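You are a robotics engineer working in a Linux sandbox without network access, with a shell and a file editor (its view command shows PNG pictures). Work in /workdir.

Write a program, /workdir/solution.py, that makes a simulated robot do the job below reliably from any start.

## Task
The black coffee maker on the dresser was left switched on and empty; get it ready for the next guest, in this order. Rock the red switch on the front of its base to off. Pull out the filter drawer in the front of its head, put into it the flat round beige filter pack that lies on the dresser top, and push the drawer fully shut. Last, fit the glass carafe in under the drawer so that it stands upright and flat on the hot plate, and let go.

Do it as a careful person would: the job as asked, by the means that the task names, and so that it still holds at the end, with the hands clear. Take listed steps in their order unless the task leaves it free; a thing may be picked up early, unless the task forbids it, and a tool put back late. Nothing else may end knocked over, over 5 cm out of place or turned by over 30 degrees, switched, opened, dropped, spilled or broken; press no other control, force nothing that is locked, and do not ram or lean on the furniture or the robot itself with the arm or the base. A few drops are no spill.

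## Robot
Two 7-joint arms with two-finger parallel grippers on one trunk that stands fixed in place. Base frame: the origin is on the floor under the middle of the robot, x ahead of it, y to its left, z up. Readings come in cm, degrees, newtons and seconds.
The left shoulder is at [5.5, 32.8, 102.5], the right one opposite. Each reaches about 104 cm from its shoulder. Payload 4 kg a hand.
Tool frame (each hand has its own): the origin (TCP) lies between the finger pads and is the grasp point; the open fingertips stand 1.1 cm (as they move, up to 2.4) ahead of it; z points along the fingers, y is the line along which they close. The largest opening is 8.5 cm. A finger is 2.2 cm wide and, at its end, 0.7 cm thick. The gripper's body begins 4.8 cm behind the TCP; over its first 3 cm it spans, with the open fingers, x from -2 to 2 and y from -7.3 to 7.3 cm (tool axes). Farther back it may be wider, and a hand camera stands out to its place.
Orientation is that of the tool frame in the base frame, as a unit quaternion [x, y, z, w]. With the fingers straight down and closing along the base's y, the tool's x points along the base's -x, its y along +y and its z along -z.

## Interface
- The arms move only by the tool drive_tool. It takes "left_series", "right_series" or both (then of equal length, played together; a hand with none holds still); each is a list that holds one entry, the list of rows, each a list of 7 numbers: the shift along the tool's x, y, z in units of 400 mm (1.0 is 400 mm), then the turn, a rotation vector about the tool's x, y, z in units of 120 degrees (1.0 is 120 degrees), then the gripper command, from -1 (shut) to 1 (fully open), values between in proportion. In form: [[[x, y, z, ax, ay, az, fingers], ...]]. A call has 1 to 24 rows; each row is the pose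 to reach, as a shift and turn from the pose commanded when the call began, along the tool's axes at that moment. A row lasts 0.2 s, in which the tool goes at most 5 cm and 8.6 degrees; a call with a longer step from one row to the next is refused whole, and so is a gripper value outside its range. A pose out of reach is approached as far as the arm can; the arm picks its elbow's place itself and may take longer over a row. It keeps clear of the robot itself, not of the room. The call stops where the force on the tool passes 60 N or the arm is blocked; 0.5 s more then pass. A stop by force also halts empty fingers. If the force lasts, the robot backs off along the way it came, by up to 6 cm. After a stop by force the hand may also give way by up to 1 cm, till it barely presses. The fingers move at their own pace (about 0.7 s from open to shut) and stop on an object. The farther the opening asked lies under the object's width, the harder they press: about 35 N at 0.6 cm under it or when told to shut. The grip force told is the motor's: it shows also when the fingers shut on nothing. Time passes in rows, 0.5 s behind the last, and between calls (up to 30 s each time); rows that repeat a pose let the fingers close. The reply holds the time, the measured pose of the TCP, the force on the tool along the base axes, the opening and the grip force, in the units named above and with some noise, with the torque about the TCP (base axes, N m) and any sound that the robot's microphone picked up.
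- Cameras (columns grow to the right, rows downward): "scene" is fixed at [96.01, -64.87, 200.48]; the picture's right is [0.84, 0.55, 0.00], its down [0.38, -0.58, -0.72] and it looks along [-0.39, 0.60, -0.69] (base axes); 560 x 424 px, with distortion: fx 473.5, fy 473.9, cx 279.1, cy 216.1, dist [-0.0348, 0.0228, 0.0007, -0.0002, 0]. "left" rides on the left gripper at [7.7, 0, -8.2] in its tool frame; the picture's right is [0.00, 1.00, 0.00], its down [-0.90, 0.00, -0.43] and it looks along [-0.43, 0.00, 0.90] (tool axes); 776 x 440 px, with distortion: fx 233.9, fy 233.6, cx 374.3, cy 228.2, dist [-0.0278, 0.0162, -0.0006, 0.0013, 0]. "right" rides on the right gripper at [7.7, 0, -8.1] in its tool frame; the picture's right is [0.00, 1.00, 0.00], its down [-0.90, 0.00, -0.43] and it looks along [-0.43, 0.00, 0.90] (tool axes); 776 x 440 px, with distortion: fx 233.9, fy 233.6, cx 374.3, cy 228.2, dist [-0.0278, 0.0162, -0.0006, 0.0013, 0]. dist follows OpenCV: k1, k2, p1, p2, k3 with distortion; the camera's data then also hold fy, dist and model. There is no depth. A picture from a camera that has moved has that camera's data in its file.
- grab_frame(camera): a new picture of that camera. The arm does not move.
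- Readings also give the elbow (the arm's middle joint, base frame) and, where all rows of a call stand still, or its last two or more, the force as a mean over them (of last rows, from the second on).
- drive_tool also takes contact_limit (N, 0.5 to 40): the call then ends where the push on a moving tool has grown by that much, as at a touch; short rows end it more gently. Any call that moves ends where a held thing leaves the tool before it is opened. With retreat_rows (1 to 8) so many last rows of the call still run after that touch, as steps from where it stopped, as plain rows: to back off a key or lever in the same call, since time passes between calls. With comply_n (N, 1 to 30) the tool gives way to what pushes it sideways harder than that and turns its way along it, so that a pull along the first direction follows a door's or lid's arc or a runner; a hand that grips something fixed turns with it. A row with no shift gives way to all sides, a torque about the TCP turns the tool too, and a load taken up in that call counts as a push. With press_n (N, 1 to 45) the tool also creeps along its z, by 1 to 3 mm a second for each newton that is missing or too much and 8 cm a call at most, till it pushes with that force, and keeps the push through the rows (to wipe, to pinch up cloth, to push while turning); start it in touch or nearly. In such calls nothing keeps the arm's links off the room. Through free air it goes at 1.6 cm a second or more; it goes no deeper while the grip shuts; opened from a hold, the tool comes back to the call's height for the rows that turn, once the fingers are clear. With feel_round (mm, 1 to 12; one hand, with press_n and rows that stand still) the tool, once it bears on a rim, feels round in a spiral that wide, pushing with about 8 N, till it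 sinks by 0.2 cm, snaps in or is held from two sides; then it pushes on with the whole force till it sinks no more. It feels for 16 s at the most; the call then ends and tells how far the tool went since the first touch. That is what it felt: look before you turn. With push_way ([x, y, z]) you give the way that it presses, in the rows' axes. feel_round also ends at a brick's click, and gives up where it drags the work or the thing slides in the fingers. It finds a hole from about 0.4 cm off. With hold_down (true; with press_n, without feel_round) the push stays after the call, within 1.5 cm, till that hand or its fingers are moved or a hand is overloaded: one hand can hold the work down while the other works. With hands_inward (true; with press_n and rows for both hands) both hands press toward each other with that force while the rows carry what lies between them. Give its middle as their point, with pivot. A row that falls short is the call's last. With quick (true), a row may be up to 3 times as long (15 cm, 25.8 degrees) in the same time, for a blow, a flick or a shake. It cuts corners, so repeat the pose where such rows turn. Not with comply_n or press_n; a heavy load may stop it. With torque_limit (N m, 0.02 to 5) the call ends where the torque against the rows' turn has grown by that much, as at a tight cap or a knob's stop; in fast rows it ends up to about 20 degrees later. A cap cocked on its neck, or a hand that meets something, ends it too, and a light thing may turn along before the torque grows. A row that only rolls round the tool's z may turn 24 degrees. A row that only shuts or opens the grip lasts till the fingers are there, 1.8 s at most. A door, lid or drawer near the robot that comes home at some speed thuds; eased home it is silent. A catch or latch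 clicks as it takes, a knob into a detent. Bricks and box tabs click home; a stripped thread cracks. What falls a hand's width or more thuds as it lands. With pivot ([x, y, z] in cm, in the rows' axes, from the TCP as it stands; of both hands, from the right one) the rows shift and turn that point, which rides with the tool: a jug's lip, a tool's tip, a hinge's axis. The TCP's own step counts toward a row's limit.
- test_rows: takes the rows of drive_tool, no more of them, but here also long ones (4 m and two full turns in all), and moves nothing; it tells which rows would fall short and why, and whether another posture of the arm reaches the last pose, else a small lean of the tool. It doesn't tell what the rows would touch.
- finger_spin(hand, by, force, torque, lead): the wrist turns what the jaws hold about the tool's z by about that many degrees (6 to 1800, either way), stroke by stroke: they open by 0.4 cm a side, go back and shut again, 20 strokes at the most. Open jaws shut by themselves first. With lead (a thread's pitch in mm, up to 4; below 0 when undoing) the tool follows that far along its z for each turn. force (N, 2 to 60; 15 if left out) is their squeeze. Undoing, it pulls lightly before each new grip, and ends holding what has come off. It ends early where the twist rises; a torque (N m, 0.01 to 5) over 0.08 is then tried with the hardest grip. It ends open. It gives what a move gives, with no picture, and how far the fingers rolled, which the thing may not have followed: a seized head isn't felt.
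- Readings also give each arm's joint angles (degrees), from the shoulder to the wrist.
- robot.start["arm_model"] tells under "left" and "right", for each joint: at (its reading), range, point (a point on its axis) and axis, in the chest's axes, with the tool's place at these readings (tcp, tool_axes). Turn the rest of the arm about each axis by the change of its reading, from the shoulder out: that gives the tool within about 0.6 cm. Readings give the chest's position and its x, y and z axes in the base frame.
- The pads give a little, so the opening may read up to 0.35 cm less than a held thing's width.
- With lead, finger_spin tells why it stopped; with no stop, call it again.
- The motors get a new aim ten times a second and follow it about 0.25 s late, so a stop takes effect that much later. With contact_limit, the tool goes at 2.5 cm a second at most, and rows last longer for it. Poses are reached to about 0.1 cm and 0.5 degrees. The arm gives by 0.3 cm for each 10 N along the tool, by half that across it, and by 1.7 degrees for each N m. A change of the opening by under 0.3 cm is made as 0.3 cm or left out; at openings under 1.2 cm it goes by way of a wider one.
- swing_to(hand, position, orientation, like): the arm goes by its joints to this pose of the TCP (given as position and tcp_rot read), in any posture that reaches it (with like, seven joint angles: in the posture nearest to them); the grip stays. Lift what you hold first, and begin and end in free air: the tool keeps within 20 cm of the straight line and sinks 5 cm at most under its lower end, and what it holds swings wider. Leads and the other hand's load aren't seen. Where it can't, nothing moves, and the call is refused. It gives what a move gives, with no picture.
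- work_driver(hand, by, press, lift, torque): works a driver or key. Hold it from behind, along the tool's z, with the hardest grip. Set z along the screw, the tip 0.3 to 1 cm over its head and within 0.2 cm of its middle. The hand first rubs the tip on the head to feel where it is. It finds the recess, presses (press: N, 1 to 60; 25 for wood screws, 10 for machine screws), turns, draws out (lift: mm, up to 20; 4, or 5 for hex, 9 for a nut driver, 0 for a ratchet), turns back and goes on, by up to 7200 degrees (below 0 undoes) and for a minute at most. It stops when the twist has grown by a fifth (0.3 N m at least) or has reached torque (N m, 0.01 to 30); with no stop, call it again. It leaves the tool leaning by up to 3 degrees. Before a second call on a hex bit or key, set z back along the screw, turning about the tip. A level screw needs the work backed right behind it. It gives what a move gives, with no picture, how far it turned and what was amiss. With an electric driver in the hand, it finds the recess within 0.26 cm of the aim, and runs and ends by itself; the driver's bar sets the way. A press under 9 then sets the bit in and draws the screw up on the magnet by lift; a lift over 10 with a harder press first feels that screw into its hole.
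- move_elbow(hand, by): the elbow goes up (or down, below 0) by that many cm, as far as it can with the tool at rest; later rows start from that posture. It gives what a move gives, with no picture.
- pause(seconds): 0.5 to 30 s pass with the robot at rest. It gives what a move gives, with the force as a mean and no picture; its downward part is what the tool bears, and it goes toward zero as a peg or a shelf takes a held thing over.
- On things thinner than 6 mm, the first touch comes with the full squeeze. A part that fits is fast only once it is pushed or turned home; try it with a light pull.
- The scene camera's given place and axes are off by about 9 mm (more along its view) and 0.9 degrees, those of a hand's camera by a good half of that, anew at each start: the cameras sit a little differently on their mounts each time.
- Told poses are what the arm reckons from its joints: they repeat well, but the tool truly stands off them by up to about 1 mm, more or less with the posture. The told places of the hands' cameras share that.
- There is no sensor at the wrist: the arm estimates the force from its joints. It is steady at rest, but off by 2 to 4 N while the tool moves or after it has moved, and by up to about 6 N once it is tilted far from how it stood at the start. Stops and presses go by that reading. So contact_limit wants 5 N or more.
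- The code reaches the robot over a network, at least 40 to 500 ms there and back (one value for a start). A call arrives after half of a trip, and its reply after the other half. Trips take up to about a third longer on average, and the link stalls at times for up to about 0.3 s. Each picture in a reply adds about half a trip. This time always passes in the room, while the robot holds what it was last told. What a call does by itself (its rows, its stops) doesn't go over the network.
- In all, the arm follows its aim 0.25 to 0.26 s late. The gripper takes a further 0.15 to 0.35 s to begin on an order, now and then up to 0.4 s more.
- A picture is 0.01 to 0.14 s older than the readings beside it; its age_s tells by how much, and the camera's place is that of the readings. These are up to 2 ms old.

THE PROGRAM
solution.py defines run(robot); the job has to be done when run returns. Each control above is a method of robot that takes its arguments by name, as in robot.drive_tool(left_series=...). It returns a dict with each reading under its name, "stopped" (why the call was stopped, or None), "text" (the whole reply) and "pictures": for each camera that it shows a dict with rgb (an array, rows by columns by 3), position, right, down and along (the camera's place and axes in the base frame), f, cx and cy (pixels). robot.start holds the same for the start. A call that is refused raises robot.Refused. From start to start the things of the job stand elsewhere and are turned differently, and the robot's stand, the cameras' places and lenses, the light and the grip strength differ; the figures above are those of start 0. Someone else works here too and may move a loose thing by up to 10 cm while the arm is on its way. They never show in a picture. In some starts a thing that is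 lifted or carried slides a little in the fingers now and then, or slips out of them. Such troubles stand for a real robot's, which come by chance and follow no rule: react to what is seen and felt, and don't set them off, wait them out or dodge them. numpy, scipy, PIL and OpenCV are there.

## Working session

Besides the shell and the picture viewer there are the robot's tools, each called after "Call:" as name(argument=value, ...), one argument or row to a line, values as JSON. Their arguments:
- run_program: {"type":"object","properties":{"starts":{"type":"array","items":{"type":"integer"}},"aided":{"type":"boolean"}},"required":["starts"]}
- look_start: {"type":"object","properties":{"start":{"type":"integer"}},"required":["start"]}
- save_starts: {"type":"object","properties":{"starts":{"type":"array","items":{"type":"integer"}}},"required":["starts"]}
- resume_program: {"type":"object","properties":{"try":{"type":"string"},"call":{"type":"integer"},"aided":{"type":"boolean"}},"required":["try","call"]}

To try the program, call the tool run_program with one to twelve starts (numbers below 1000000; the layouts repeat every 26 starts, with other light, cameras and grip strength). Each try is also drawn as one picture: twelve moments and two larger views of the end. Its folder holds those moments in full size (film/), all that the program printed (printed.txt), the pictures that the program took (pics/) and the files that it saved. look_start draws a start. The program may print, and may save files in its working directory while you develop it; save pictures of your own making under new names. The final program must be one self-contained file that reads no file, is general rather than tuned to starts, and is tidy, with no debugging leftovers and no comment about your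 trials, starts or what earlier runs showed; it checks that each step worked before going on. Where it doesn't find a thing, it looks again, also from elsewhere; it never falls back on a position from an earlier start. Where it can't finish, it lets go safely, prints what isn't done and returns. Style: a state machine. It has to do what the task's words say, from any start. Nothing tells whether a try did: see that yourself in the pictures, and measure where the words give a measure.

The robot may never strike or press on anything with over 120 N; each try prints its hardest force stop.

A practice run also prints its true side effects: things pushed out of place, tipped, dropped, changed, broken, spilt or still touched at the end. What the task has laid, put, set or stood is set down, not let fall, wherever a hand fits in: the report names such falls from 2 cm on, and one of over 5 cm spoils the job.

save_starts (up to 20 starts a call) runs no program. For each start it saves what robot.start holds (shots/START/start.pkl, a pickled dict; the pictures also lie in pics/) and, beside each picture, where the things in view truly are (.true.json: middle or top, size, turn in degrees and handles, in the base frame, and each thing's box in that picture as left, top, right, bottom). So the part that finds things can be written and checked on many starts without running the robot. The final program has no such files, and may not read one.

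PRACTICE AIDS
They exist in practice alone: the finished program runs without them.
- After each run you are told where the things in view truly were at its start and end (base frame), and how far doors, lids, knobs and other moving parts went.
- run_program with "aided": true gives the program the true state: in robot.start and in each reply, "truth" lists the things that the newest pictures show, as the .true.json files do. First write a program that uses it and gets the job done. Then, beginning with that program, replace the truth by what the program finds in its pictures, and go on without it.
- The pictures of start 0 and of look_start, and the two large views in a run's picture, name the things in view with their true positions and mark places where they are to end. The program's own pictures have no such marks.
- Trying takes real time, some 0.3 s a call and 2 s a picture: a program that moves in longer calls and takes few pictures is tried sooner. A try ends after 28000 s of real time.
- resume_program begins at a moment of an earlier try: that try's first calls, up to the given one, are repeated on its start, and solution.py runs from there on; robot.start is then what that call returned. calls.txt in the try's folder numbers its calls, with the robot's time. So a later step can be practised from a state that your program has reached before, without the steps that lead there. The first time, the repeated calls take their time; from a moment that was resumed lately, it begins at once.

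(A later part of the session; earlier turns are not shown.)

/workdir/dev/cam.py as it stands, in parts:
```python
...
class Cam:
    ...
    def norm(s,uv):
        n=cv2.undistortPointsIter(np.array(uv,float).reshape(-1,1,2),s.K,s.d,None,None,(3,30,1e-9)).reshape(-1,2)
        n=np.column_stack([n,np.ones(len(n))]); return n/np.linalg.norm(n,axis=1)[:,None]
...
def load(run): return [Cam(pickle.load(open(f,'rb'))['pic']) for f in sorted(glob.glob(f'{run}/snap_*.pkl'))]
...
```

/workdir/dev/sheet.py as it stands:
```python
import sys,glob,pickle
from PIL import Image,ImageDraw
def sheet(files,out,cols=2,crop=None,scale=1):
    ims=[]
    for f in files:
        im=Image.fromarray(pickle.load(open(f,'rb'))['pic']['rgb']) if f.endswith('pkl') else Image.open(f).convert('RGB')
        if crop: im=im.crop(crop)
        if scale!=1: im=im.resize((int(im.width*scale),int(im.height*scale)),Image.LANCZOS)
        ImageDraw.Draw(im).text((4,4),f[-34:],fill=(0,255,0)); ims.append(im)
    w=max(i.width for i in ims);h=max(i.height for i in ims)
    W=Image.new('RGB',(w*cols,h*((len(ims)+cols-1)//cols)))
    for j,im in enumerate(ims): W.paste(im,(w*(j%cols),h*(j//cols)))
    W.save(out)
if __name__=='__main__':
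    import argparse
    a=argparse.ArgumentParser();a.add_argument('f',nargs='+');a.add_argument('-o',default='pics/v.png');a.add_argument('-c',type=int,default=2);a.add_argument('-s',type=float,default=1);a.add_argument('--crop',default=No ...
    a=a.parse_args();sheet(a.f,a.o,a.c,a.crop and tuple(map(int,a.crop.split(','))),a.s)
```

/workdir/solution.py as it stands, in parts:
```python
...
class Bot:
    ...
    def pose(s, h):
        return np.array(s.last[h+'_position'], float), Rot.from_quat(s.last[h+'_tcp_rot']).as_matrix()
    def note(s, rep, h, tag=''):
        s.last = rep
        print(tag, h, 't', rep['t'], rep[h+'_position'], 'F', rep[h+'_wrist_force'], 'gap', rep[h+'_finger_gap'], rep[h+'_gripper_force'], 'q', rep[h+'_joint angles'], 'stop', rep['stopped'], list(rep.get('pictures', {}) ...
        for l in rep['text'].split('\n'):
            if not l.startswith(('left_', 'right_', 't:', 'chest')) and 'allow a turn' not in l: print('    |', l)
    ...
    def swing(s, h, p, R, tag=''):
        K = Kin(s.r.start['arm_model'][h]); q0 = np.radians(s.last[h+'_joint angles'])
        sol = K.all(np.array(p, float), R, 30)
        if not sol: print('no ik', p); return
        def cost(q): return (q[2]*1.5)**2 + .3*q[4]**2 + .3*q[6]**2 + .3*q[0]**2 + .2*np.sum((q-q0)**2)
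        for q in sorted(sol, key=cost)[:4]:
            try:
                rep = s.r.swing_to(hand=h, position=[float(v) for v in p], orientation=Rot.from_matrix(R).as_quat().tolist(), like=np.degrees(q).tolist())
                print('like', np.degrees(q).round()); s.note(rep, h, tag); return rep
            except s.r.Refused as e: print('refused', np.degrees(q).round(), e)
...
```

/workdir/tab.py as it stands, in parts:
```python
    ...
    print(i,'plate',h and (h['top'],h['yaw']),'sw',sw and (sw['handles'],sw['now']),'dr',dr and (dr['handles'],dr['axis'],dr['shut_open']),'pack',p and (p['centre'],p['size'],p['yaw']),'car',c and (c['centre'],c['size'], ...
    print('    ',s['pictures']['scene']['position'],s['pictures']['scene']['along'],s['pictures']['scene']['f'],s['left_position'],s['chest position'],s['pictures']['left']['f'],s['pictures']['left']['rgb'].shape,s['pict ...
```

View /workdir/pics/v.png

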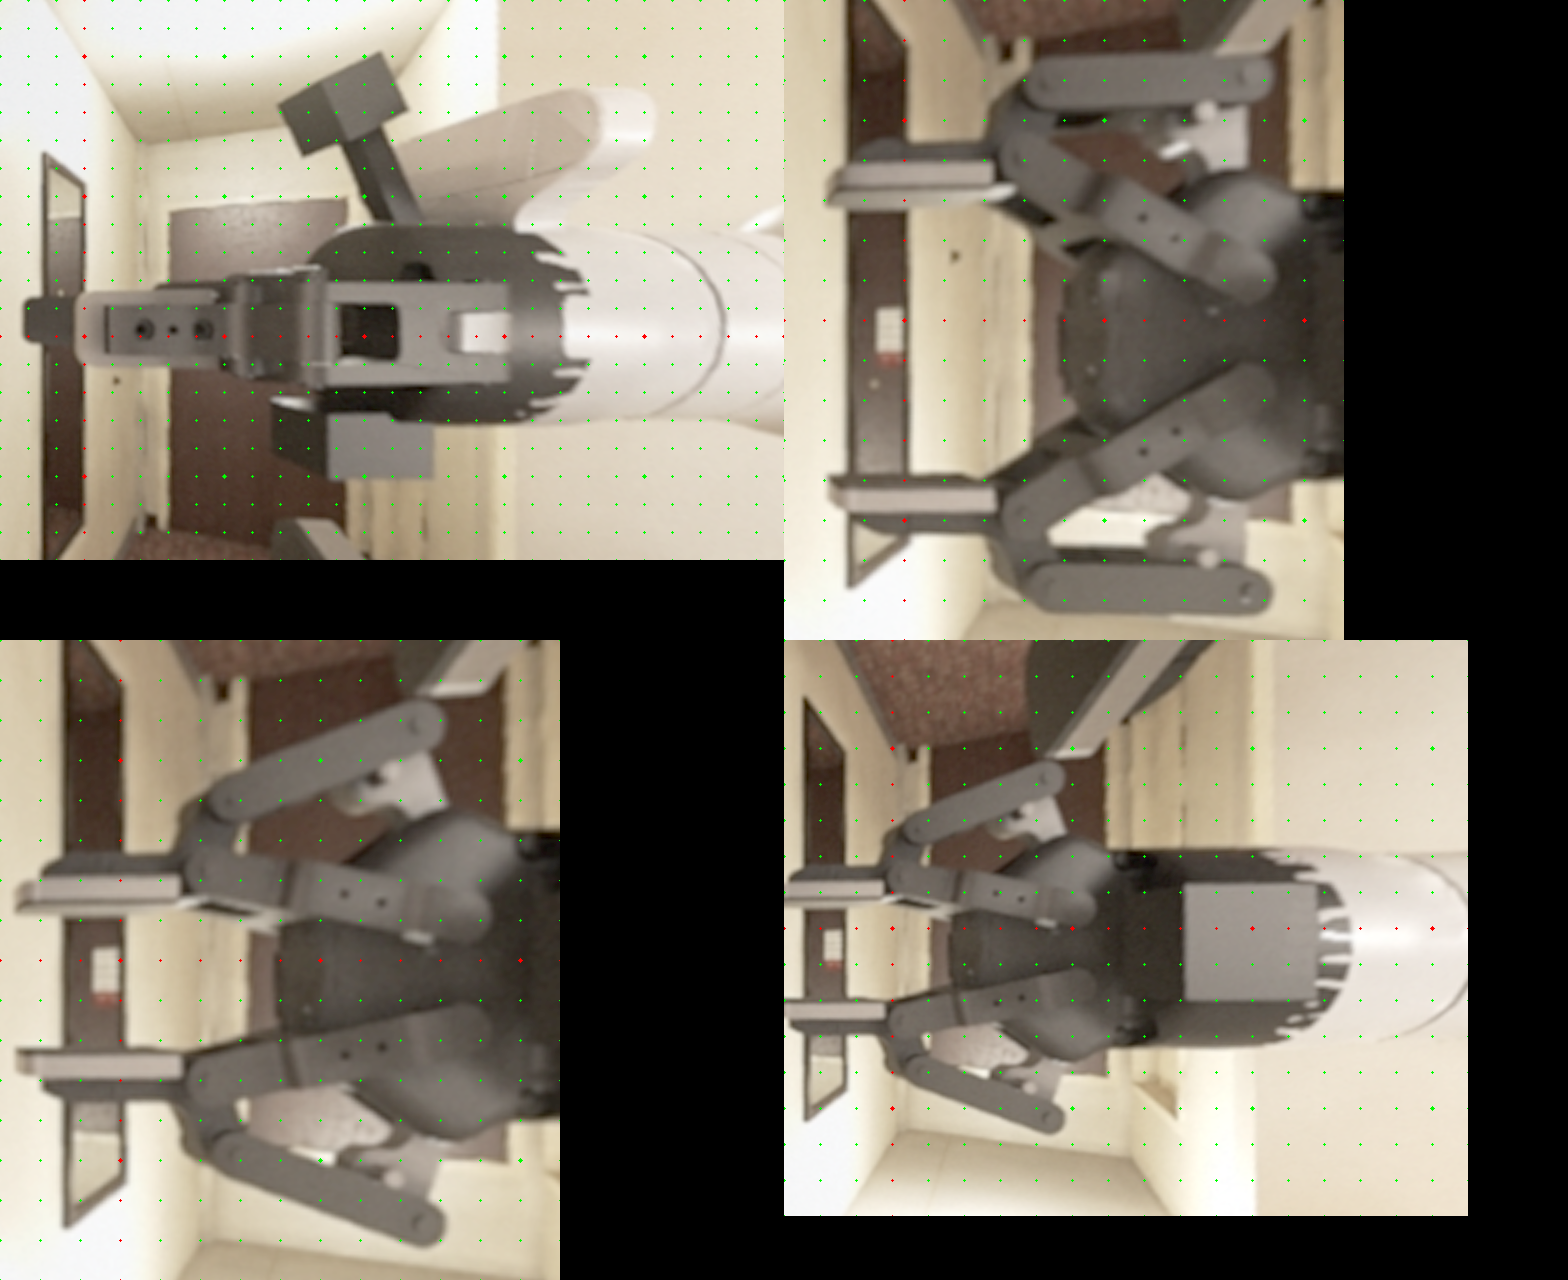

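```bash
cd /workdir; cat > dev/p0_head.py <<'E'
"""Gets the coffee maker ready: switch off, filter pack into the drawer, carafe onto the hot plate.

Lengths are in cm, angles in degrees. A tool pose is [x, y, z, heading, pitch, roll] in the base
frame: heading and pitch (down is positive) give the way the fingers point, and at roll 0 the
fingers close horizontally with the camera on top.
"""
import heapq
import math

import cv2
import numpy as np
from scipy.ndimage import gaussian_filter, map_coordinates, maximum_filter
from scipy.optimize import least_squares
from scipy.spatial.transform import Rotation

HANDS = ("left", "right")
UP = np.array([0.0, 0.0, 1.0])

E
cat > dev/p1_core.py <<'E'

class Setback(Exception):
    """A step did not work out, and has to be begun again from a fresh look."""


# ---------------------------------------------------------------- geometry

def wrap(angle):
    return (angle + 180.0) % 360.0 - 180.0


def bearing(vector):
    return math.degrees(math.atan2(vector[1], vector[0]))


def level(heading):
    """The horizontal unit vector of a heading."""
    return np.array([math.cos(math.radians(heading)), math.sin(math.radians(heading)), 0.0])


def axes(poses):
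    """The tool's axes, as the columns of a matrix, for one pose or several."""
    angles = np.asarray(poses, float)[..., 3:] + [0.0, 90.0, 180.0]
    return Rotation.from_euler("ZYZ", angles, degrees=True).as_matrix()


def pose_of(position, rotation):
    heading, tilt, spin = rotation.as_euler("ZYZ", degrees=True)
    return np.r_[position, heading, tilt - 90.0, wrap(spin - 180.0)]


def aim(point, angles, tool_point=(0.0, 0.0, 0.0)):
    """The pose with these angles that brings a point of the tool to a point of the room."""
    pose = np.r_[point, angles].astype(float)
    pose[:3] -= axes(pose) @ np.asarray(tool_point, float)
    return pose


def shifted(pose, shift):
    return pose + np.r_[shift, 0.0, 0.0, 0.0]


def backed(pose, distance):
    """The pose drawn back along its fingers."""
    return shifted(pose, -distance * axes(pose)[:, 2])


def between(first, last, step, turn):
    """Poses on the straight way from first (left out) to last."""
    change = last - first
    count = max(1, math.ceil(max(np.linalg.norm(change[:3]) / step, np.abs(change[3:]).sum() / turn) - 1e-6))
    return first + np.outer(np.arange(1, count + 1) / count, change)


class Place:
    """Where an upright thing stands: the middle of its foot and the heading of its x axis."""

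    def __init__(self, origin, yaw=0.0):
        self.origin, self.yaw = np.array(origin, float), float(wrap(yaw))
        self.axes = np.column_stack([level(yaw), level(yaw + 90.0), UP])

    def at(self, points):
        return np.asarray(points, float) @ self.axes.T + self.origin

    def local(self, points):
        return (np.asarray(points, float) - self.origin) @ self.axes


class Solid:
    """An upright box at a place, grown sideways by a radius."""

    def __init__(self, place, low, high, radius=0.0):
        self.place, self.radius = place, radius
        self.middle, self.half = np.add(high, low) / 2.0, np.subtract(high, low) / 2.0

    def distance(self, points):
        out = np.abs(self.place.local(points) - self.middle) - self.half
        side = np.hypot(np.maximum(out[..., 0], 0.0), np.maximum(out[..., 1], 0.0)) - self.radius
        side += np.minimum(np.maximum(out[..., 0], out[..., 1]), 0.0)
        rise = out[..., 2]
        return np.hypot(np.maximum(side, 0.0), np.maximum(rise, 0.0)) + np.minimum(np.maximum(side, rise), 0.0)


class Balls:
    """An obstacle made of balls, each a row [x, y, z, radius]."""

    def __init__(self, balls):
        self.balls = np.asarray(balls, float)

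    def distance(self, points):
        centres = self.balls[:, :3]
        squares = np.sum(points ** 2, -1)[..., None] - 2.0 * points @ centres.T + np.sum(centres ** 2, -1)
        return (np.sqrt(np.maximum(squares, 0.0)) - self.balls[:, 3]).min(-1)


# ---------------------------------------------------------------- the arms

FULL_GAP = 8.5
FINGER_HALF_WIDTH = 1.1
TRAVEL_MARGIN = 2.0


def finger_tip(gap):
    """How far the fingertips stand ahead of the TCP; they move on an arc."""
    return 1.1 + 5.7 * (math.sqrt(1.0 - (0.643 - (FULL_GAP - gap) / 11.4) ** 2) - 0.766)


def hand_balls(gap, fingers=True):
    """Balls in the tool frame that cover the hand, its cameras and the last link."""
    tip, half = finger_tip(gap), gap / 2.0
    balls = [(0, 0, -6.3, 2.4), (0, 0, -10.5, 3.9), (0, 0, -14, 4.0), (0, 0, -18, 4.2), (0, 0, -22, 4.2),
             (0, 0, -26.5, 4.8), (-3.8, 0, -9.6, 2.1), (-3.8, 0, -11.2, 2.1), (8.2, 0, -9.2, 2.8),
             (5.2, 0, -10.6, 1.6)]
    for side in (-1, 1):
        balls += [(0, side * (half + 1.5), tip - 5.2, 1.6), (0, side * (half + 7.4) / 2, (tip - 13.5) / 2, 1.7),
                  (0, side * 5.7, -8.3, 1.7), (0, side * 2, -8.3, 2.7), (6.2, side * 2, -16.5, 3.3)]
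        if fingers:
            balls += [(x, side * (half + 0.5), tip - back, 0.7) for x in (-0.45, 0.45) for back in (0.7, 2.0, 3.3)]
    return np.array(balls, float)


class Arm:
    """One arm: its readings, what it reaches, how clear it stays, and its moves."""

    def __init__(self, robot, name):
        self.robot, self.name = robot, name
        self.side = 1.0 if name == "left" else -1.0
        model = robot.start["arm_model"][name]
        joints = np.array(model["point"])
        self.shoulder = np.array(robot.start["chest position"]) + joints[1] @ np.array(robot.start["chest axes"])
        self.upper = np.linalg.norm(joints[3] - joints[1])
        self.fore = np.linalg.norm(joints[5] - joints[3])
        self.hand = np.linalg.norm(np.array(model["tcp"]) - joints[5])
        self.opening = FULL_GAP
        self.load = np.zeros((0, 4))
        self.read(robot.start)

    def read(self, reply):
        self.position = np.array(reply[self.name + "_position"], float)
        self.rotation = Rotation.from_quat(reply[self.name + "_tcp_rot"])
        self.force = np.array(reply[self.name + "_wrist_force"], float)
        self.gap = float(reply[self.name + "_finger_gap"])
        self.elbow = np.array(reply[self.name + "_elbow"], float)
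        self.joints = np.array(reply[self.name + "_joint angles"], float)
        self.text = reply["text"]

    @property
    def pose(self):
        return pose_of(self.position, self.rotation)

    def tool_point(self, point):
        return self.position + self.rotation.apply(point)

    def heard(self, sound):
        return any(line.startswith("heard") and sound in line for line in self.text.splitlines())

    def body(self):
        """The arm as it stands, as an obstacle for the other one."""
        wrist = self.tool_point([0.0, 0.0, -self.hand])
        links = [a + (b - a) * share for a, b in ((self.shoulder, self.elbow), (self.elbow, wrist))
                 for share in (0.2, 0.4, 0.6, 0.8, 1.0)]
        hand = [(0, 0, -22), (3, 0, -15), (5, 0, -8), (0, 3, -6), (0, -3, -6), (0, 2, -1), (0, -2, -1)]
        return Balls([(*centre, 6.5) for centre in links + list(self.tool_point(hand))])

    def posture(self, poses):
        """The wrist and the raised elbow at these poses, and by how much each pose is within reach."""
        fingers = axes(poses)[:, :, 2]
        wrist = poses[:, :3] - self.hand * fingers
        span = np.linalg.norm(wrist - self.shoulder, axis=1)
        way = (wrist - self.shoulder) / span[:, None]
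        along = np.minimum((self.upper ** 2 - self.fore ** 2 + span ** 2) / (2.0 * span), self.upper)
        aside = np.cross(way, UP)
        aside /= np.linalg.norm(aside, axis=1)[:, None]
        out = np.sqrt(self.upper ** 2 - along ** 2)[:, None]
        elbows = [self.shoulder + along[:, None] * way + out * (math.cos(a) * np.cross(aside, way) + math.sin(a) * aside)
                  for a in (0.0, -0.6, 0.6)]
        straight = np.max([np.sum((wrist - elbow) * fingers, 1) for elbow in elbows], axis=0) / self.fore
        bend = np.degrees(np.arccos(np.clip(straight, -1.0, 1.0)))
        spare = np.min([self.upper + self.fore - 0.5 - span, span - 36.0, (110.0 - bend) / 4.0], axis=0)
        return wrist, elbows[0], spare

    def clearance(self, poses, solids, gap=None, fingers=True, load=None):
        """The least distance to the solids at each pose; below zero also where it is out of reach."""
        poses = np.atleast_2d(poses)
        balls = np.vstack([hand_balls(self.gap if gap is None else gap, fingers), self.load if load is None else load])
        wrist, elbow, spare = self.posture(poses)
        links = [wrist + (elbow - wrist) * share for share in (0.0, 0.25, 0.5, 0.75, 1.0)]
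        links += [elbow + (self.shoulder - elbow) * share for share in (0.2, 0.4, 0.6)]
        centres = np.concatenate([poses[:, None, :3] + np.einsum("nij,kj->nki", axes(poses), balls[:, :3]),
                                  np.stack(links, 1)], axis=1)
        radii = np.r_[balls[:, 3], np.full(len(links), 5.8)]
        least = np.min([(solid.distance(centres) - radii).min(1) for solid in solids], axis=0)
        return np.where(spare < 0.0, np.minimum(spare, least) - 5.0, least)

    def way_clearance(self, poses, solids, **shape):
        """The least clearance on the straight ways through these poses."""
        steps = [poses[0]] + [between(a, b, 1.5, 5.0) for a, b in zip(poses, poses[1:])]
        return self.clearance(np.vstack(steps), solids, **shape).min()

    def route(self, goal, solids, gap=None):
        """Waypoints to the goal that keep clear of the solids: the shortest way over a small roadmap."""
        start, rng = self.pose, np.random.default_rng(0)
        share = rng.uniform(0.0, 1.0, (400, 1))
        spread = rng.normal(0.0, 1.0, (400, 6)) * [9, 9, 7, 15, 8, 0] * rng.uniform(0.3, 1.6, (400, 1))
        spots = start + share * (goal - start) + spread
        if len(self.load):
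            spots[:, 4:] = (start + share * (goal - start))[:, 4:]
        exits = [shifted(end, up * UP - back * level(end[3])) for end in (start, goal)
                 for back, up in ((0, 4), (0, 10), (5, 0), (12, 0), (5, 4), (10, 8), (16, 12))]
        spots = np.vstack([exits, spots])
        spots = spots[self.clearance(spots, solids, gap) > TRAVEL_MARGIN + 0.5][:90]
        nodes = np.vstack([start, goal, spots])
        room = np.minimum(self.clearance(nodes, solids, gap) - 0.15, TRAVEL_MARGIN)
        scaled = nodes * [1, 1, 1, 0.25, 0.25, 0.15]
        length = np.linalg.norm(scaled[:, None] - scaled[None], axis=2) + 3.0
        queue, came_from = [(0.0, 0.0, 0, 0)], {}
        while queue and 1 not in came_from:
            _, cost, node, parent = heapq.heappop(queue)
            if node in came_from:
                continue
            steps = between(nodes[parent], nodes[node], 1.2, 4.0)
            needed = np.full(len(steps), TRAVEL_MARGIN)
            for end in (parent, node):
                needed = np.minimum(needed, room[end] + 0.2 * np.linalg.norm(steps[:, :3] - nodes[end, :3], axis=1))
            if node and np.any(self.clearance(steps, solids, gap) < needed):
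                continue
            came_from[node] = parent
            for other in set(range(len(nodes))) - set(came_from):
                total = cost + length[node, other]
                heapq.heappush(queue, (total + (other != 1) * length[other, 1], total, other, node))
        if 1 not in came_from:
            raise Setback("the %s hand has no free way" % self.name)
        way = [1]
        while came_from[way[-1]]:
            way.append(came_from[way[-1]])
        return [nodes[node] for node in reversed(way)]

    def rows(self, steps):
        """Rows for drive_tool from (position, rotation) pairs."""
        back, grip = self.rotation.inv(), 2.0 * self.opening / FULL_GAP - 1.0
        rows = [[*back.apply(position - self.position) / 40.0, *(back * rotation).as_rotvec(degrees=True) / 120.0, grip]
                for position, rotation in steps]
        return {self.name + "_series": [np.array(rows).tolist()]}

    def drive(self, steps, **options):
        reply = self.robot.drive_tool(**self.rows(steps), **options)
        self.read(reply)
        return reply["stopped"]

    def move(self, *goals, step=3.5, turn=8.0, **options):
        """Goes straight from goal to goal; returns why it was stopped, or None."""
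        corners = [self.pose, *goals]
        poses = np.vstack([between(a, b, step, turn) for a, b in zip(corners, corners[1:])])
        for first in range(0, len(poses), 24):
            part = poses[first:first + 24]
            stopped = self.drive(list(zip(part[:, :3], Rotation.from_matrix(axes(part)))), **options)
            if stopped:
                return stopped
            if np.linalg.norm(self.position - part[-1, :3]) > 0.8 or np.abs(wrap(self.pose[3:] - part[-1, 3:])).max() > 3.0:
                return "fell short"
        return None

    def go(self, *goals, **options):
        """A move that has to get there."""
        stopped = self.move(*goals, **options)
        if stopped:
            raise Setback("the %s hand did not get there: %s" % (self.name, stopped))

    def grip(self, opening):
        """Drives the fingers to an opening and waits for them."""
        self.opening = float(np.clip(opening, 0.0, FULL_GAP))
        self.drive([(self.position, self.rotation)] * 3)

    def swing(self, pose):
        """Goes by the joints to a pose in free air, into the posture with the elbow up and the wrist unwound."""
        like = [-self.side * bearing(pose[:3] - self.shoulder), -20.0, 0.0, 90.0, 0.0, 55.0, 0.0]
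        self.read(self.robot.swing_to(hand=self.name, position=pose[:3].tolist(), like=like,
                                      orientation=Rotation.from_matrix(axes(pose)).as_quat().tolist()))

E
cat > dev/p2_shapes.py <<'E'

# ---------------------------------------------------------------- the shapes of the things
# Coffee maker: origin on the dresser top under the hot plate's middle, x into the machine, y to its left.

PLATE_TOP = 2.5
ROCKER = np.array([-7.15, -4.0, 1.35])      # the middle of the switch's face
LAMP = np.array([-6.4, 0.0, 1.1])
TAB_FRONT, TAB_HEIGHT, TAB_WIDTH = -7.8, 17.2, 5.0
DRAWER_TRAVEL, DRAWER_FLOOR, DRAWER_RIM = 10.0, 14.7, 19.5
PACK_RADIUS, PACK_HEIGHT = 3.6, 1.4
# Carafe: origin under its axis, x away from its handle.
CARAFE_RADIUS, CARAFE_HEIGHT, RIM_RADIUS = 5.05, 9.8, 4.1
HANDLE_REACH, HANDLE_HEIGHT, HANDLE_RADIUS = 8.6, 9.0, 0.6


def room_solids(maker):
    """The dresser, and the zones beside and behind the machine where the television and other things stand."""
    return [Solid(maker, (-31, -150, -115), (60, 200, 0)), Solid(maker, (-5, 17, 0), (60, 200, 90)),
            Solid(maker, (-15, 40, 0), (60, 200, 4)), Solid(maker, (10, -45, 0), (60, 200, 12)),
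            Solid(maker, (26, -150, 0), (60, 200, 120))]


def maker_solids(maker):
    return [Solid(maker, (-7.2, -6.5, 0), (14.7, 6.5, PLATE_TOP)), Solid(maker, (5.4, -5.5, 0), (14.7, 5.5, 18.5)),
            Solid(maker, (-5.1, -6.2, 13.7), (7.3, 6.2, 20)), Solid(maker, (-5.8, -6.5, 19.8), (7.4, 6.5, 21.6))]


def drawer_solids(maker, out):
    return [Solid(maker, (-3.2 - out, -3.2, 14.4), (0, 3.2, DRAWER_RIM), 1.8),
            Solid(maker, (TAB_FRONT - out, -2.5, 16.8), (-out, 2.5, 17.6))]


def pack_solids(pack):
    return [Solid(pack, (0, 0, 0), (0, 0, PACK_HEIGHT), PACK_RADIUS + 0.2)]


def carafe_solids(carafe):
    return [Solid(carafe, (0, 0, 0), (0, 0, 7.5), CARAFE_RADIUS), Solid(carafe, (0, 0, 0), (0, 0, CARAFE_HEIGHT), 4.5),
            Solid(carafe, (-HANDLE_REACH, 0, 2.2), (0, 0, HANDLE_HEIGHT + HANDLE_RADIUS), HANDLE_RADIUS)]

E
cat > dev/log.py <<'E'

import pickle
_read = Arm.read
def _logread(self, reply):
    _read(self, reply)
    import inspect
    who = [f.function for f in inspect.stack()[1:6] if f.function not in ('drive', 'move', 'go', '_logread')][:2]
    extra = ' | '.join(l[:110] for l in reply['text'].split('\n') if not l.startswith(('left_', 'right_', 't:', 'chest')) and 'allow a turn' not in l and 'stops so far' not in l)
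    print('%s %5.1f %-22s %s F%s g%.2f q%s %s' % (self.name[0], reply['t'], '<'.join(who), np.round(self.pose, 2).tolist(), self.force.tolist(), self.gap, self.joints.round().astype(int).tolist(), extra))
Arm.read = _logread
_n = [0]
def snap(robot, cam, tag='', **extra):
    rep = robot.grab_frame(camera=cam); pic = rep['pictures'][cam]
    pickle.dump({'pic': pic, 'rep': {k: v for k, v in rep.items() if k != 'pictures'}, 'cam': cam, **extra}, open(f'snap_{_n[0]:02d}_{tag}.pkl', 'wb')); _n[0] += 1
    return rep
KNOWN = {}
def truth(robot, cam='scene', tag=''):
    rep = snap(robot, cam, tag) if cam else robot.start
    KNOWN.update({t['name']: t for t in rep.get('truth', [])})
    d = KNOWN; h = d['coffee maker hot plate']; c = d['coffee carafe']; p = d['regular coffee filter pack']
    maker = Place(np.array(h['top']) - [0, 0, 2.5], h['yaw'] + 90)
    car = Place(np.array(c['centre']) - [0, 0, 4.9] + 2.08 * level(c['yaw']), c['yaw'])
    pack = Place(np.array(p['centre']) - [0, 0, .7])
    print('TRUTH', tag, 'maker', maker.origin, maker.yaw, d.get('coffee maker', {}).get('tilt'), 'sw', d['coffee maker switch']['now'], 'dr', d['coffee maker filter drawer']['now'], 'pack', maker.local(pack.origin).round(2), p['tilt'], 'car', maker.local(car.origin).round(2), car.yaw, c['tilt'])
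    return maker, pack, car
E
cat > dev/e4.py <<'E'
def run(robot):
    A = {h: Arm(robot, h) for h in HANDS}
    M, P, C = truth(robot, None)
    for a in A.values():
        a.drive([(a.position + np.array([-6, 0, 11]) * k / 4, a.rotation) for k in range(1, 5)])
        a.swing(np.array([42, 30 * a.side, 146, -15 * a.side, 25, 0.]))
    a = A['left']; o = A['right']
    def world(out=0, pack=True): return room_solids(M) + maker_solids(M) + drawer_solids(M, out) + (pack_solids(P) if pack else []) + carafe_solids(C) + [o.body()]
    def travel(goal, w): a.go(*a.route(goal, w))
    a.grip(3.5)
    ang = (M.yaw - 10, 40, -90); R = axes(np.r_[0, 0, 0, ang]); tp = (0, 1.75 * np.sign(-R[2, 1]), finger_tip(3.5))
    tip = lambda p: aim(M.at(p), ang, tp)
    travel(tip([-11, -4, 5]), world())
    a.go(tip([-8.2, -4, 1.6]))
    for k in range(6):
        a.go(tip([-7.7 + .12 * k, -4, 1.5]), step=.3)
        a.go(tip([-7.2 + .12 * k, -4, .7]), step=.15)
        done = a.heard('click')
        M1, _, _ = truth(robot, 'left', 'stroke')
        if done: break
    a.go(tip([-11, -4, 5]))
    M, P, C = truth(robot, 'left', 'off')
    a.grip(7)
    tab = lambda x: aim(M.at([x, 0, 17.3]), (M.yaw, 15, 0), (0, 0, finger_tip(5)))
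    travel(tab(-11), world())
    a.go(tab(-5.9), step=1.5)
    a.grip(0)
    a.go(tab(-6.9), step=.2)
    truth(robot, 'left', 'pull1')
    a.go(tab(-15.9), step=.8)
    a.grip(7)
    a.go(tab(-21))
    M, P, C = truth(robot, 'left', 'pulled')
    a.grip(8.5)
    low = lambda p, ang: aim(p, ang, (-1.1, 0, finger_tip(7.2)))
    ang = (M.yaw - 20, 30, 0)
    g = low(P.origin + [0, 0, .2], ang)
    print('clear', a.way_clearance([backed(g, 6), g], world(10, False), fingers=False))
    travel(backed(g, 6), world(10))
    truth(robot, 'left', 'pack')
    a.go(g, step=1)
    a.grip(6.6)
    truth(robot, 'left', 'packgrip')
    a.load = np.array([[-.4, 0, 1.2, 3.6]])
    a.go(shifted(g, [0, 0, 1.5]))
    ang = (M.yaw, 40, 0)
    travel(low(M.at([-11, 0, 24]), (M.yaw, 30, 0)), world(10, False))
    truth(robot, 'left', 'above')
    a.go(low(M.at([-10, 0, 20]), ang))
    for k in range(12):
        s = a.move(low(M.at([-10, 0, 14.7 + 4.8 - .3 * k]), ang), step=.3, contact_limit=6)
        print('h', 4.8 - .3 * k)
        M1, _, _ = truth(robot, 'left', 'down')
        if s or M1.origin[2] > 115.15: break
    a.grip(7.6)
    truth(robot, 'left', 'rel')
    a.go(backed(a.pose, 6))
    truth(robot, 'left', 'out')
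E
cat dev/p0_head.py dev/p1_core.py dev/p2_shapes.py dev/log.py dev/e4.py > solution.py
```

```text
(no output)
```

Call:
run_program(
  starts=[7],
  aided=true,
)

```text
start 7: the program crashed; ended at 85 s after 45 calls; force stops 0; side effects: none; picture: runs/008_start7/film.png
truly, at the start (base frame, cm): coffee maker switch middle [71.2, 2.5, 116.3], turned to 12.0 degrees (shut -12.0, open 12.0); coffee maker filter drawer middle [77.1, 6.5, 131.1], slid to 0.0 (shut 0.0, open 10.0); regular coffee filter pack middle [59.4, 17.0, 115.7], turned 16.0 degrees; coffee carafe middle [63.2, -16.3, 119.9], turned -105.0 degrees; coffee maker hot plate top [77.8, 6.5, 117.5], turned -90.0 degrees; top dresser drawer middle [67.3, 51.3, 90.7], slid to 0.0 (shut 0.0, open 35.2); television power key middle [76.4, 24.6, 126.0], slid to -0.0 (shut 0.0, open 0.2); television channel up key middle [76.4, 24.6, 129.0], slid to -0.0 (shut 0.0, open 0.2); television channel down key middle [76.4, 24.6, 132.0], slid to -0.0 (shut 0.0, open 0.2)
truly, at the end (base frame, cm): coffee maker switch middle [71.3, 2.5, 116.2], turned to -12.0 degrees (shut -12.0, open 12.0); coffee maker filter drawer middle [67.4, 6.5, 131.1], slid to 9.89 (shut 0.0, open 10.0); regular coffee filter pack middle [59.9, 12.2, 115.7], turned 18.0 degrees; brewer basket top [68.1, 6.5, 129.7], turned -90.0 degrees; coffee carafe middle [63.2, -16.3, 119.9], turned -105.0 degrees; coffee maker hot plate top [78.0, 6.5, 117.5], turned -90.0 degrees; television volume down key middle [76.4, 24.6, 138.0], slid to -0.0 (shut 0.0, open 0.2); television volume up key middle [76.4, 24.6, 135.0], slid to -0.0 (shut 0.0, open 0.2); coffee maker middle [82.2, 6.5, 125.8], turned -90.0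 degrees; television channel down key middle [76.4, 24.6, 132.0], slid to -0.0 (shut 0.0, open 0.2); television channel up key middle [76.4, 24.6, 129.0], slid to -0.0 (shut 0.0, open 0.2); television power key middle [76.4, 24.6, 126.0], slid to -0.0 (shut 0.0, open 0.2); coffee maker water tank middle [88.8, 6.6, 125.2], turned -90.0 degrees; coffee maker cord middle [102.5, -4.5, 115.6]
truly, parts that move: coffee maker switch turns from -12 (shut) to 12 (open) degrees: 12 at the start, -12 to 12 on the way, -12 at the end; coffee maker filter drawer slides from 0 (shut) to 100 (open) mm: 0 at the start, 0 to 98.9 on the way, 98.9 at the end; top dresser drawer slides from 0 (shut) to 352 (open) mm: 0 at the start, 0 to 0 on the way, 0 at the end; television power key slides from 0 (shut) to 2 (open) mm: -0 at the start, -0 to -0 on the way, -0 at the end; television channel up key slides from 0 (shut) to 2 (open) mm: -0 at the start, -0 to -0 on the way, -0 at the end; television channel down key slides from 0 (shut) to 2 (open) mm: -0 at the start, -0 to -0 on the way, -0 at the end; television volume down key slides from 0 (shut) to 2 (open) mm: -0 at the start, -0 to -0 on the way, -0 at the end; television volume up key slides from 0 (shut) to 2 (open) mm: -0 at the start, -0 to -0 on the way, -0 at the end
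, -0.8] g5.00 q[22, 17, -24, 78, 80, 46, -81] 
TRUTH pull1 maker [ 78.    6.5 115. ] 0.0 0 sw -12.0 dr 0.83 pack [-18.6  10.5   0. ] 0 car [-15.34 -24.81   0.  ] -105.0 0
l  67.4 run<<module>           [60.22, 6.41, 132.9, 0.0, 15.27, 0.0] F[0.9, -0.7, -2.2] g5.00 q[25, 8, -26, 89, 78, 51, -85] 
l  69.5 grip<run               [60.1, 6.36, 132.88, 0.0, 15.27, 0.0] F[-2.2, 0.6, -2.0] g7.05 q[25, 8, -26, 89, 78, 51, -85] 
l  70.8 run<<module>           [54.97, 6.43, 132.94, -0.17, 15.21, -0.02] F[-2.8, -0.5, -1.6] g7.05 q[28, 3, -28, 94, 77, 55, -87] 
TRUTH pulled maker [ 78.    6.5 115. ] 0.0 0 sw -12.0 dr 9.89 pack [-18.6  10.5   0. ] 0 car [-15.34 -24.81   0.  ] -105.0 0
l  73.1 grip<run               [55.05, 6.44, 132.92, -0.17, 15.27, -0.02] F[-3.1, -0.3, -1.3] g8.53 q[28, 3, -28, 93, 77, 55, -87] 
clear 1.3472659413927857
l  75.4 travel<run             [53.73, 18.97, 119.93, -19.82, 30.05, -0.01] F[-1.5, -0.1, -1.8] g8.53 q[58, -14, 36, 116, 27, 16, -20] 
TRUTH pack maker [ 78.    6.5 115. ] 0.0 0 sw -12.0 dr 9.89 pack [-20.1   5.6   0. ] 0 car [-15.34 -24.81   0.  ] -105.0 0
l  77.9 run<<module>           [58.59, 17.23, 117.73, -21.11, 29.55, -1.11] F[-6.2, -0.4, 10.7] g8.65 q[86, -8, 67, 114, 12, 8, -5] 
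l  80.0 grip<run               [58.61, 17.05, 118.03, -21.09, 28.58, -1.27] F[-6.5, -2.4, 13.8] g6.88 q[84, -8, 65, 115, 12, 7, -6] 
TRUTH packgrip maker [ 78.    6.5 115. ] 0.0 0 sw -12.0 dr 9.89 pack [-18.1   5.5   0. ] 0 car [-15.34 -24.81   0.  ] -105.0 0
l  81.5 run<<module>           [58.75, 17.27, 118.18, -19.88, 30.49, 0.15] F[-2.5, -1.8, 11.2] g6.75 q[82, -7, 64, 113, 13, 11, -6] 
l  85.1 travel<run             [66.41, 6.32, 139.63, 1.32, 30.4, 1.45] F[-1.4, 0.8, -1.3] g6.65 q[62, 23, 47, 45, 7, 63, -25] 
Traceback (most recent call last):
  File "solution.py", line 409, in run
    travel(low(M.at([-11, 0, 24]), (M.yaw, 30, 0)), world(10, False))
    ~~~~~~^^^^^^^^^^^^^^^^^^^^^^^^^^^^^^^^^^^^^^^^^^^^^^^^^^^^^^^^^^^
  File "solution.py", line 371, in travel
    def travel(goal, w): a.go(*a.route(goal, w))
                         ~~~~^^^^^^^^^^^^^^^^^^^
  File "solution.py", line 285, in go
    raise Setback("the %s hand did not get there: %s" % (self.name, stopped))
<run_path>.Setback: the left hand did not get there: fell short
```

```bash
cd /workdir; head -36 runs/008_start7/printed.txt | cut -c1-170; tail -n +30 runs/008_start7/calls.txt | tr '\n' ';'; python3 dev/sheet.py runs/008_start7/snap_*_{pack,packgrip}.pkl
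```

```text
l   0.0 __init__<run           [37.35, 33.53, 112.96, 90.0, 89.89, -90.0] F[0.0, 0.0, 0.0] g8.53 q[-107, -15, -83, 90, -14, 92, -157] 
r   0.0 __init__<run           [37.4, -33.52, 112.95, 45.06, 89.84, -135.06] F[0.0, 0.0, 0.0] g8.53 q[-110, -22, -76, 90, -22, 95, -148] 
TRUTH  maker [ 77.8   6.5 115. ] 0.0 None sw 12.0 dr 0.0 pack [-18.4  10.5   0. ] 0 car [-15.14 -24.81   0.  ] -105.0 0
l   1.6 run<<module>           [31.36, 33.52, 123.95, 26.57, 89.74, -153.43] F[-0.4, 0.7, -1.1] g8.53 q[-90, -16, -58, 75, -15, 113, -152] 
l  11.0 swing<run              [41.93, 30.0, 146.01, -14.67, 25.16, 0.31] F[-1.3, 0.8, -3.0] g8.53 q[13, -24, 12, 78, -10, 62, 15] 
r  12.6 run<<module>           [31.35, -33.54, 123.94, 0.06, 89.66, 179.94] F[1.5, -1.7, -0.7] g8.53 q[-96, -19, -57, 75, -18, 114, -147] 
r  21.8 swing<run              [41.97, -30.03, 146.05, 15.23, 25.06, -0.03] F[1.6, -0.9, -0.8] g8.53 q[13, -24, 12, 78, -11, 63, 15] 
l  23.8 grip<run               [41.96, 29.99, 145.99, -14.77, 25.14, 0.2] F[-2.0, 0.0, -1.1] g3.52 q[13, -24, 12, 78, -10, 62, 15] 
l  27.7 travel<run             [66.27, 2.45, 122.93, -9.91, 39.92, -90.06] F[-0.8, -0.7, -1.7] g3.52 q[19, 21, -26, 69, 42, 52, -135] 
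l  28.9 run<<module>           [68.91, 2.62, 119.53, -10.09, 39.85, -90.06] F[-2.2, -0.8, -1.4] g3.52 q[19, 24, -24, 71, 43, 46, -136] 
l  30.1 run<<module>           [69.45, 2.61, 119.22, -10.0, 39.93, -89.97] F[-2.0, -0.4, -1.4] g3.52 q[19, 25, -24, 70, 43, 46, -136] 
l  32.2 run<<module>           [69.87, 2.59, 118.61, -10.31, 40.11, -90.47] F[-3.5, 1.0, -0.8] g3.55 q[18, 26, -24, 70, 43, 46, -136] 
TRUTH stroke maker [ 77.8   6.5 115. ] 0.0 0 sw 11.7 dr 0.0 pack [-18.4  10.5   0. ] 0 car [-15.14 -24.81   0.  ] -105.0 0
l  34.0 run<<module>           [69.66, 2.6, 119.26, -10.04, 39.97, -89.93] F[-1.9, -0.1, -2.6] g3.52 q[19, 25, -24, 70, 43, 46, -135] 
l  36.0 run<<module>           [69.9, 2.64, 118.78, -10.04, 39.97, -89.93] F[-5.5, 0.7, 1.1] g3.55 q[19, 26, -24, 70, 43, 46, -135] 
TRUTH stroke maker [ 77.8   6.5 115. ] 0.0 0 sw 11.1 dr 0.0 pack [-18.4  10.5   0. ] 0 car [-15.14 -24.81   0.  ] -105.0 0
l  37.7 run<<module>           [69.92, 2.64, 119.09, -10.04, 39.97, -89.93] F[-2.9, 0.2, -1.7] g3.52 q[19, 26, -24, 69, 43, 46, -135] 
l  39.5 run<<module>           [69.9, 2.63, 118.87, -9.92, 40.01, -89.88] F[-5.8, 1.7, 1.5] g3.55 q[19, 26, -23, 70, 43, 46, -135] 
TRUTH stroke maker [ 77.8   6.5 115. ] 0.0 0 sw 10.9 dr 0.0 pack [-18.4  10.5   0. ] 0 car [-15.14 -24.81   0.  ] -105.0 0
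l  41.3 run<<module>           [69.94, 2.62, 118.96, -10.01, 40.23, -89.82] F[-5.1, 1.2, -1.5] g3.60 q[19, 26, -24, 69, 43, 46, -135] 
l  42.9 run<<module>           [70.16, 2.56, 118.86, -9.74, 40.04, -90.44] F[-7.2, 1.4, 1.2] g3.60 q[19, 26, -23, 69, 43, 46, -136] 
TRUTH stroke maker [ 77.9   6.5 115. ] 0.0 0 sw -12.0 dr 0.0 pack [-18.5  10.5   0. ] 0 car [-15.24 -24.81   0.  ] -105.0 0
l  44.6 run<<module>           [70.2, 2.58, 118.93, -10.27, 39.86, -89.88] F[-3.4, 0.0, -3.5] g3.60 q[19, 26, -23, 69, 43, 46, -134] 
l  46.2 run<<module>           [70.2, 2.57, 119.02, -9.81, 39.77, -90.13] F[-7.8, 1.0, 0.8] g3.60 q[19, 26, -23, 69, 43, 46, -135] 
TRUTH stroke maker [ 77.9   6.5 115. ] 0.0 0 sw -12.0 dr 0.0 pack [-18.5  10.5   0. ] 0 car [-15.24 -24.81   0.  ] -105.0 0
l  47.9 run<<module>           [70.21, 2.57, 119.02, -10.21, 40.3, -89.83] F[-5.7, -0.3, -1.8] g3.60 q[19, 26, -24, 68, 42, 46, -134] 
l  49.7 run<<module>           [70.33, 2.58, 118.93, -9.92, 40.14, -90.08] F[-8.2, 1.1, 2.0] g3.60 q[19, 26, -23, 68, 42, 46, -134] 
TRUTH stroke maker [ 78.    6.4 115. ] 0.0 0 sw -12.0 dr 0.0 pack [-18.6  10.6   0. ] 0 car [-15.34 -24.71   0.  ] -105.0 0
l  51.5 run<<module>           [66.52, 2.74, 122.37, -10.02, 39.78, -89.54] F[-2.1, 0.9, -2.1] g3.52 q[19, 21, -26, 70, 42, 50, -134] 
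TRUTH off maker [ 78.1   6.4 115. ] 0.0 0 sw -12.0 dr 0.0 pack [-18.7  10.6   0. ] 0 car [-15.44 -24.71   0.  ] -105.0 0
l  53.7 grip<run               [66.52, 2.74, 122.29, -9.93, 39.77, -89.63] F[-1.3, 1.2, -1.9] g7.05 q[19, 21, -26, 70, 42, 50, -134] 
l  57.8 travel<run             [65.03, 6.42, 132.84, -0.02, 15.11, -0.17] F[-2.0, 0.7, -1.1] g7.05 q[24, 13, -23, 83, 79, 48, -83] 
l  59.4 run<<module>           [70.22, 6.47, 132.82, 0.24, 14.95, -0.05] F[-2.6, 0.9, -1.0] g7.05 q[21, 18, -24, 76, 80, 46, -80] 
l  61.9 grip<run               [70.16, 6.42, 132.87, 0.0, 14.79, 0.0] F[-1.7, 1.4, -1.5] g5.00 q[21, 18, -24, 76, 80, 45, -80] 
l  63.7 run<<module>           [69.3, 6.42, 132.84, 0.07, 14.7, -0.07] F[0.9, -1.1, -0.8] g5.00 q[22, 17, -24, 78, 80, 46, -81] 
TRUTH pull1 maker [ 78.    6.5 115. ] 0.0 0 sw -12.0 dr 0.83 pack [-18.6  10.5   0. ] 0 car [-15.34 -24.81   0.  ] -105.0 0
30 59.4 s drive_tool;31 61.9 s drive_tool;32 63.7 s drive_tool;33 64.1 s grab_frame;34 67.4 s drive_tool;35 69.5 s drive_tool;36 70.8 s drive_tool;37 71.1 s grab_frame;38 73.1 s drive_tool;39 75.4 s drive_tool;40 75.7 s grab_frame;41 77.9 s drive_tool;42 80.0 s drive_tool;43 80.4 s grab_frame;44 81.5 s drive_tool;45 85.1 s drive_tool;
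```

View /workdir/pics/v.png

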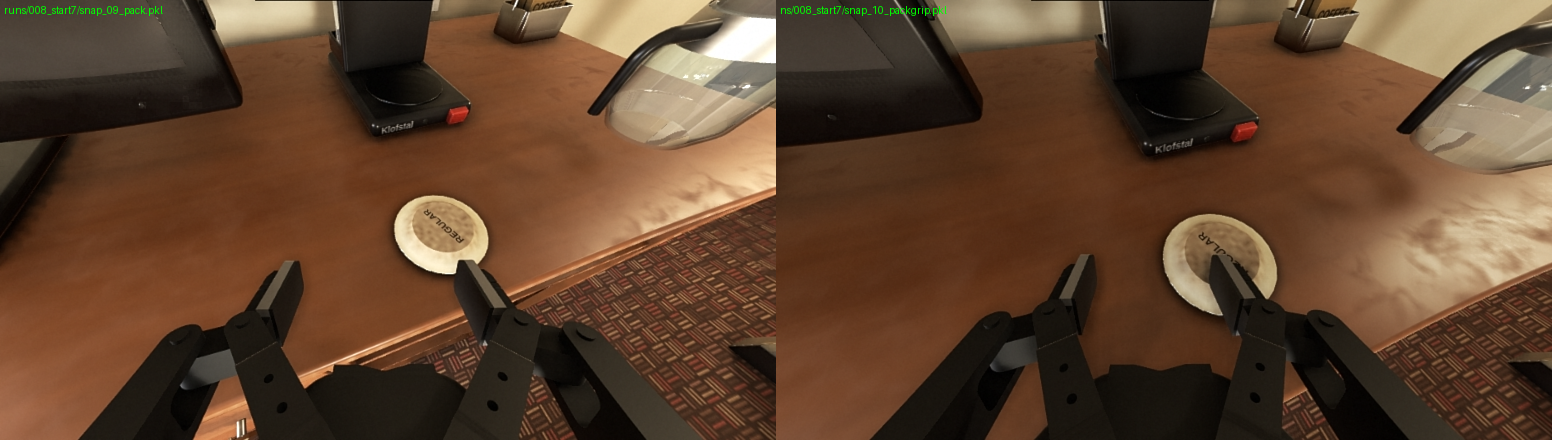

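```bash
cd /workdir; cat > dev/t5.py <<'E'
import pickle,numpy as np
from scipy.spatial.transform import Rotation as Rot
np.set_printoptions(precision=2,suppress=True)
for i in range(26):
    s=pickle.load(open(f'shots/{i}/start.pkl','rb'));o=[]
    for h in('left','right'):
        R=Rot.from_quat(s[h+'_tcp_rot']);p=s['pictures'][h]
        o+=[R.inv().apply(p['position']-np.array(s[h+'_position'])),R.inv().apply(p['along']),p['f'],p['cx']]
    print(i,*o)
E
python3 dev/t5.py; python3 dev/sheet.py shots/{1,2,3,7,8,9}/pics/000_left.png -c 3 -s 0.6
```

```text
0 [ 7.8  -0.04 -8.25] [-0.43  0.    0.9 ] 233.9 374.3 [ 7.67 -0.01 -8.2 ] [-0.43  0.    0.9 ] 233.9 374.3
1 [ 7.81 -0.02 -8.27] [-0.43  0.    0.9 ] 233.9 374.3 [ 7.7  -0.08 -8.23] [-0.43  0.    0.9 ] 233.9 374.3
2 [ 7.8   0.01 -8.25] [-0.43 -0.    0.9 ] 233.9 374.3 [ 7.66 -0.04 -8.23] [-0.43 -0.    0.9 ] 233.9 374.3
3 [ 7.79  0.01 -8.26] [-0.43 -0.    0.9 ] 233.9 374.3 [ 7.66 -0.05 -8.22] [-0.43  0.    0.9 ] 233.9 374.3
4 [ 7.79 -0.01 -8.23] [-0.43 -0.    0.9 ] 233.9 374.3 [ 7.68 -0.06 -8.23] [-0.43  0.    0.9 ] 233.9 374.3
5 [ 7.82 -0.03 -8.24] [-0.43  0.    0.9 ] 233.9 374.3 [ 7.68 -0.05 -8.21] [-0.43  0.    0.9 ] 233.9 374.3
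6 [ 7.81 -0.05 -8.23] [-0.43  0.    0.9 ] 233.9 374.3 [ 7.67 -0.05 -8.24] [-0.43  0.    0.9 ] 233.9 374.3
7 [ 7.57 -0.   -7.76] [-0.43 -0.    0.9 ] 233.9 374.3 [ 7.67 -0.06 -8.23] [-0.43 -0.    0.9 ] 233.9 374.3
8 [ 7.81  0.   -8.24] [-0.43  0.    0.9 ] 233.9 374.3 [ 7.73 -0.06 -8.21] [-0.43  0.    0.9 ] 233.9 374.3
9 [ 7.8  -0.01 -8.25] [-0.43  0.    0.9 ] 233.9 374.3 [ 7.66 -0.07 -8.23] [-0.43  0.    0.9 ] 233.9 374.3
10 [ 7.79 -0.04 -8.26] [-0.43 -0.    0.9 ] 233.9 374.3 [ 7.66 -0.05 -8.23] [-0.43  0.    0.9 ] 233.9 374.3
11 [ 7.8  -0.01 -8.24] [-0.43 -0.    0.9 ] 233.9 374.3 [ 7.67 -0.05 -8.23] [-0.43  0.    0.9 ] 233.9 374.3
12 [ 7.81  0.02 -8.24] [-0.43  0.    0.9 ] 233.9 374.3 [ 7.61 -0.03 -8.03] [-0.43  0.    0.9 ] 233.9 374.3
13 [ 7.79 -0.03 -8.24] [-0.43  0.    0.9 ] 233.9 374.3 [ 7.67 -0.04 -8.22] [-0.43  0.    0.9 ] 233.9 374.3
14 [ 7.8   0.   -8.27] [-0.43  0.    0.9 ] 233.9 374.3 [ 7.67 -0.04 -8.24] [-0.43 -0.    0.9 ] 233.9 374.3
15 [ 7.78  0.   -8.24] [-0.43  0.    0.9 ] 233.9 374.3 [ 7.63 -0.04 -8.22] [-0.43  0.    0.9 ] 233.9 374.3
16 [ 7.81 -0.02 -8.25] [-0.43 -0.    0.9 ] 233.9 374.3 [ 7.66 -0.06 -8.24] [-0.43 -0.    0.9 ] 233.9 374.3
17 [ 7.81 -0.03 -8.24] [-0.43 -0.    0.9 ] 233.9 374.3 [ 7.68 -0.07 -8.21] [-0.43 -0.    0.9 ] 233.9 374.3
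18 [ 7.78 -0.03 -8.26] [-0.43 -0.    0.9 ] 233.9 374.3 [ 7.66 -0.04 -8.22] [-0.43 -0.    0.9 ] 233.9 374.3
19 [ 7.79 -0.03 -8.25] [-0.43  0.    0.9 ] 233.9 374.3 [ 7.65 -0.07 -8.23] [-0.43  0.    0.9 ] 233.9 374.3
20 [ 7.78  0.   -8.26] [-0.43 -0.    0.9 ] 233.9 374.3 [ 7.66 -0.08 -8.22] [-0.43 -0.    0.9 ] 233.9 374.3
21 [ 7.8  -0.03 -8.25] [-0.43 -0.    0.9 ] 233.9 374.3 [ 7.67 -0.05 -8.22] [-0.43 -0.    0.9 ] 233.9 374.3
22 [ 7.82 -0.01 -8.22] [-0.43 -0.    0.9 ] 233.9 374.3 [ 7.65 -0.07 -8.22] [-0.43 -0.    0.9 ] 233.9 374.3
23 [ 7.81 -0.01 -8.24] [-0.43  0.    0.9 ] 233.9 374.3 [ 7.69 -0.05 -8.24] [-0.43  0.    0.9 ] 233.9 374.3
24 [ 7.8  -0.04 -8.25] [-0.43  0.    0.9 ] 233.9 374.3 [ 7.65 -0.03 -8.23] [-0.43  0.    0.9 ] 233.9 374.3
25 [ 7.79 -0.02 -8.24] [-0.43 -0.    0.9 ] 233.9 374.3 [ 7.66 -0.06 -8.24] [-0.43  0.    0.9 ] 233.9 374.3
```

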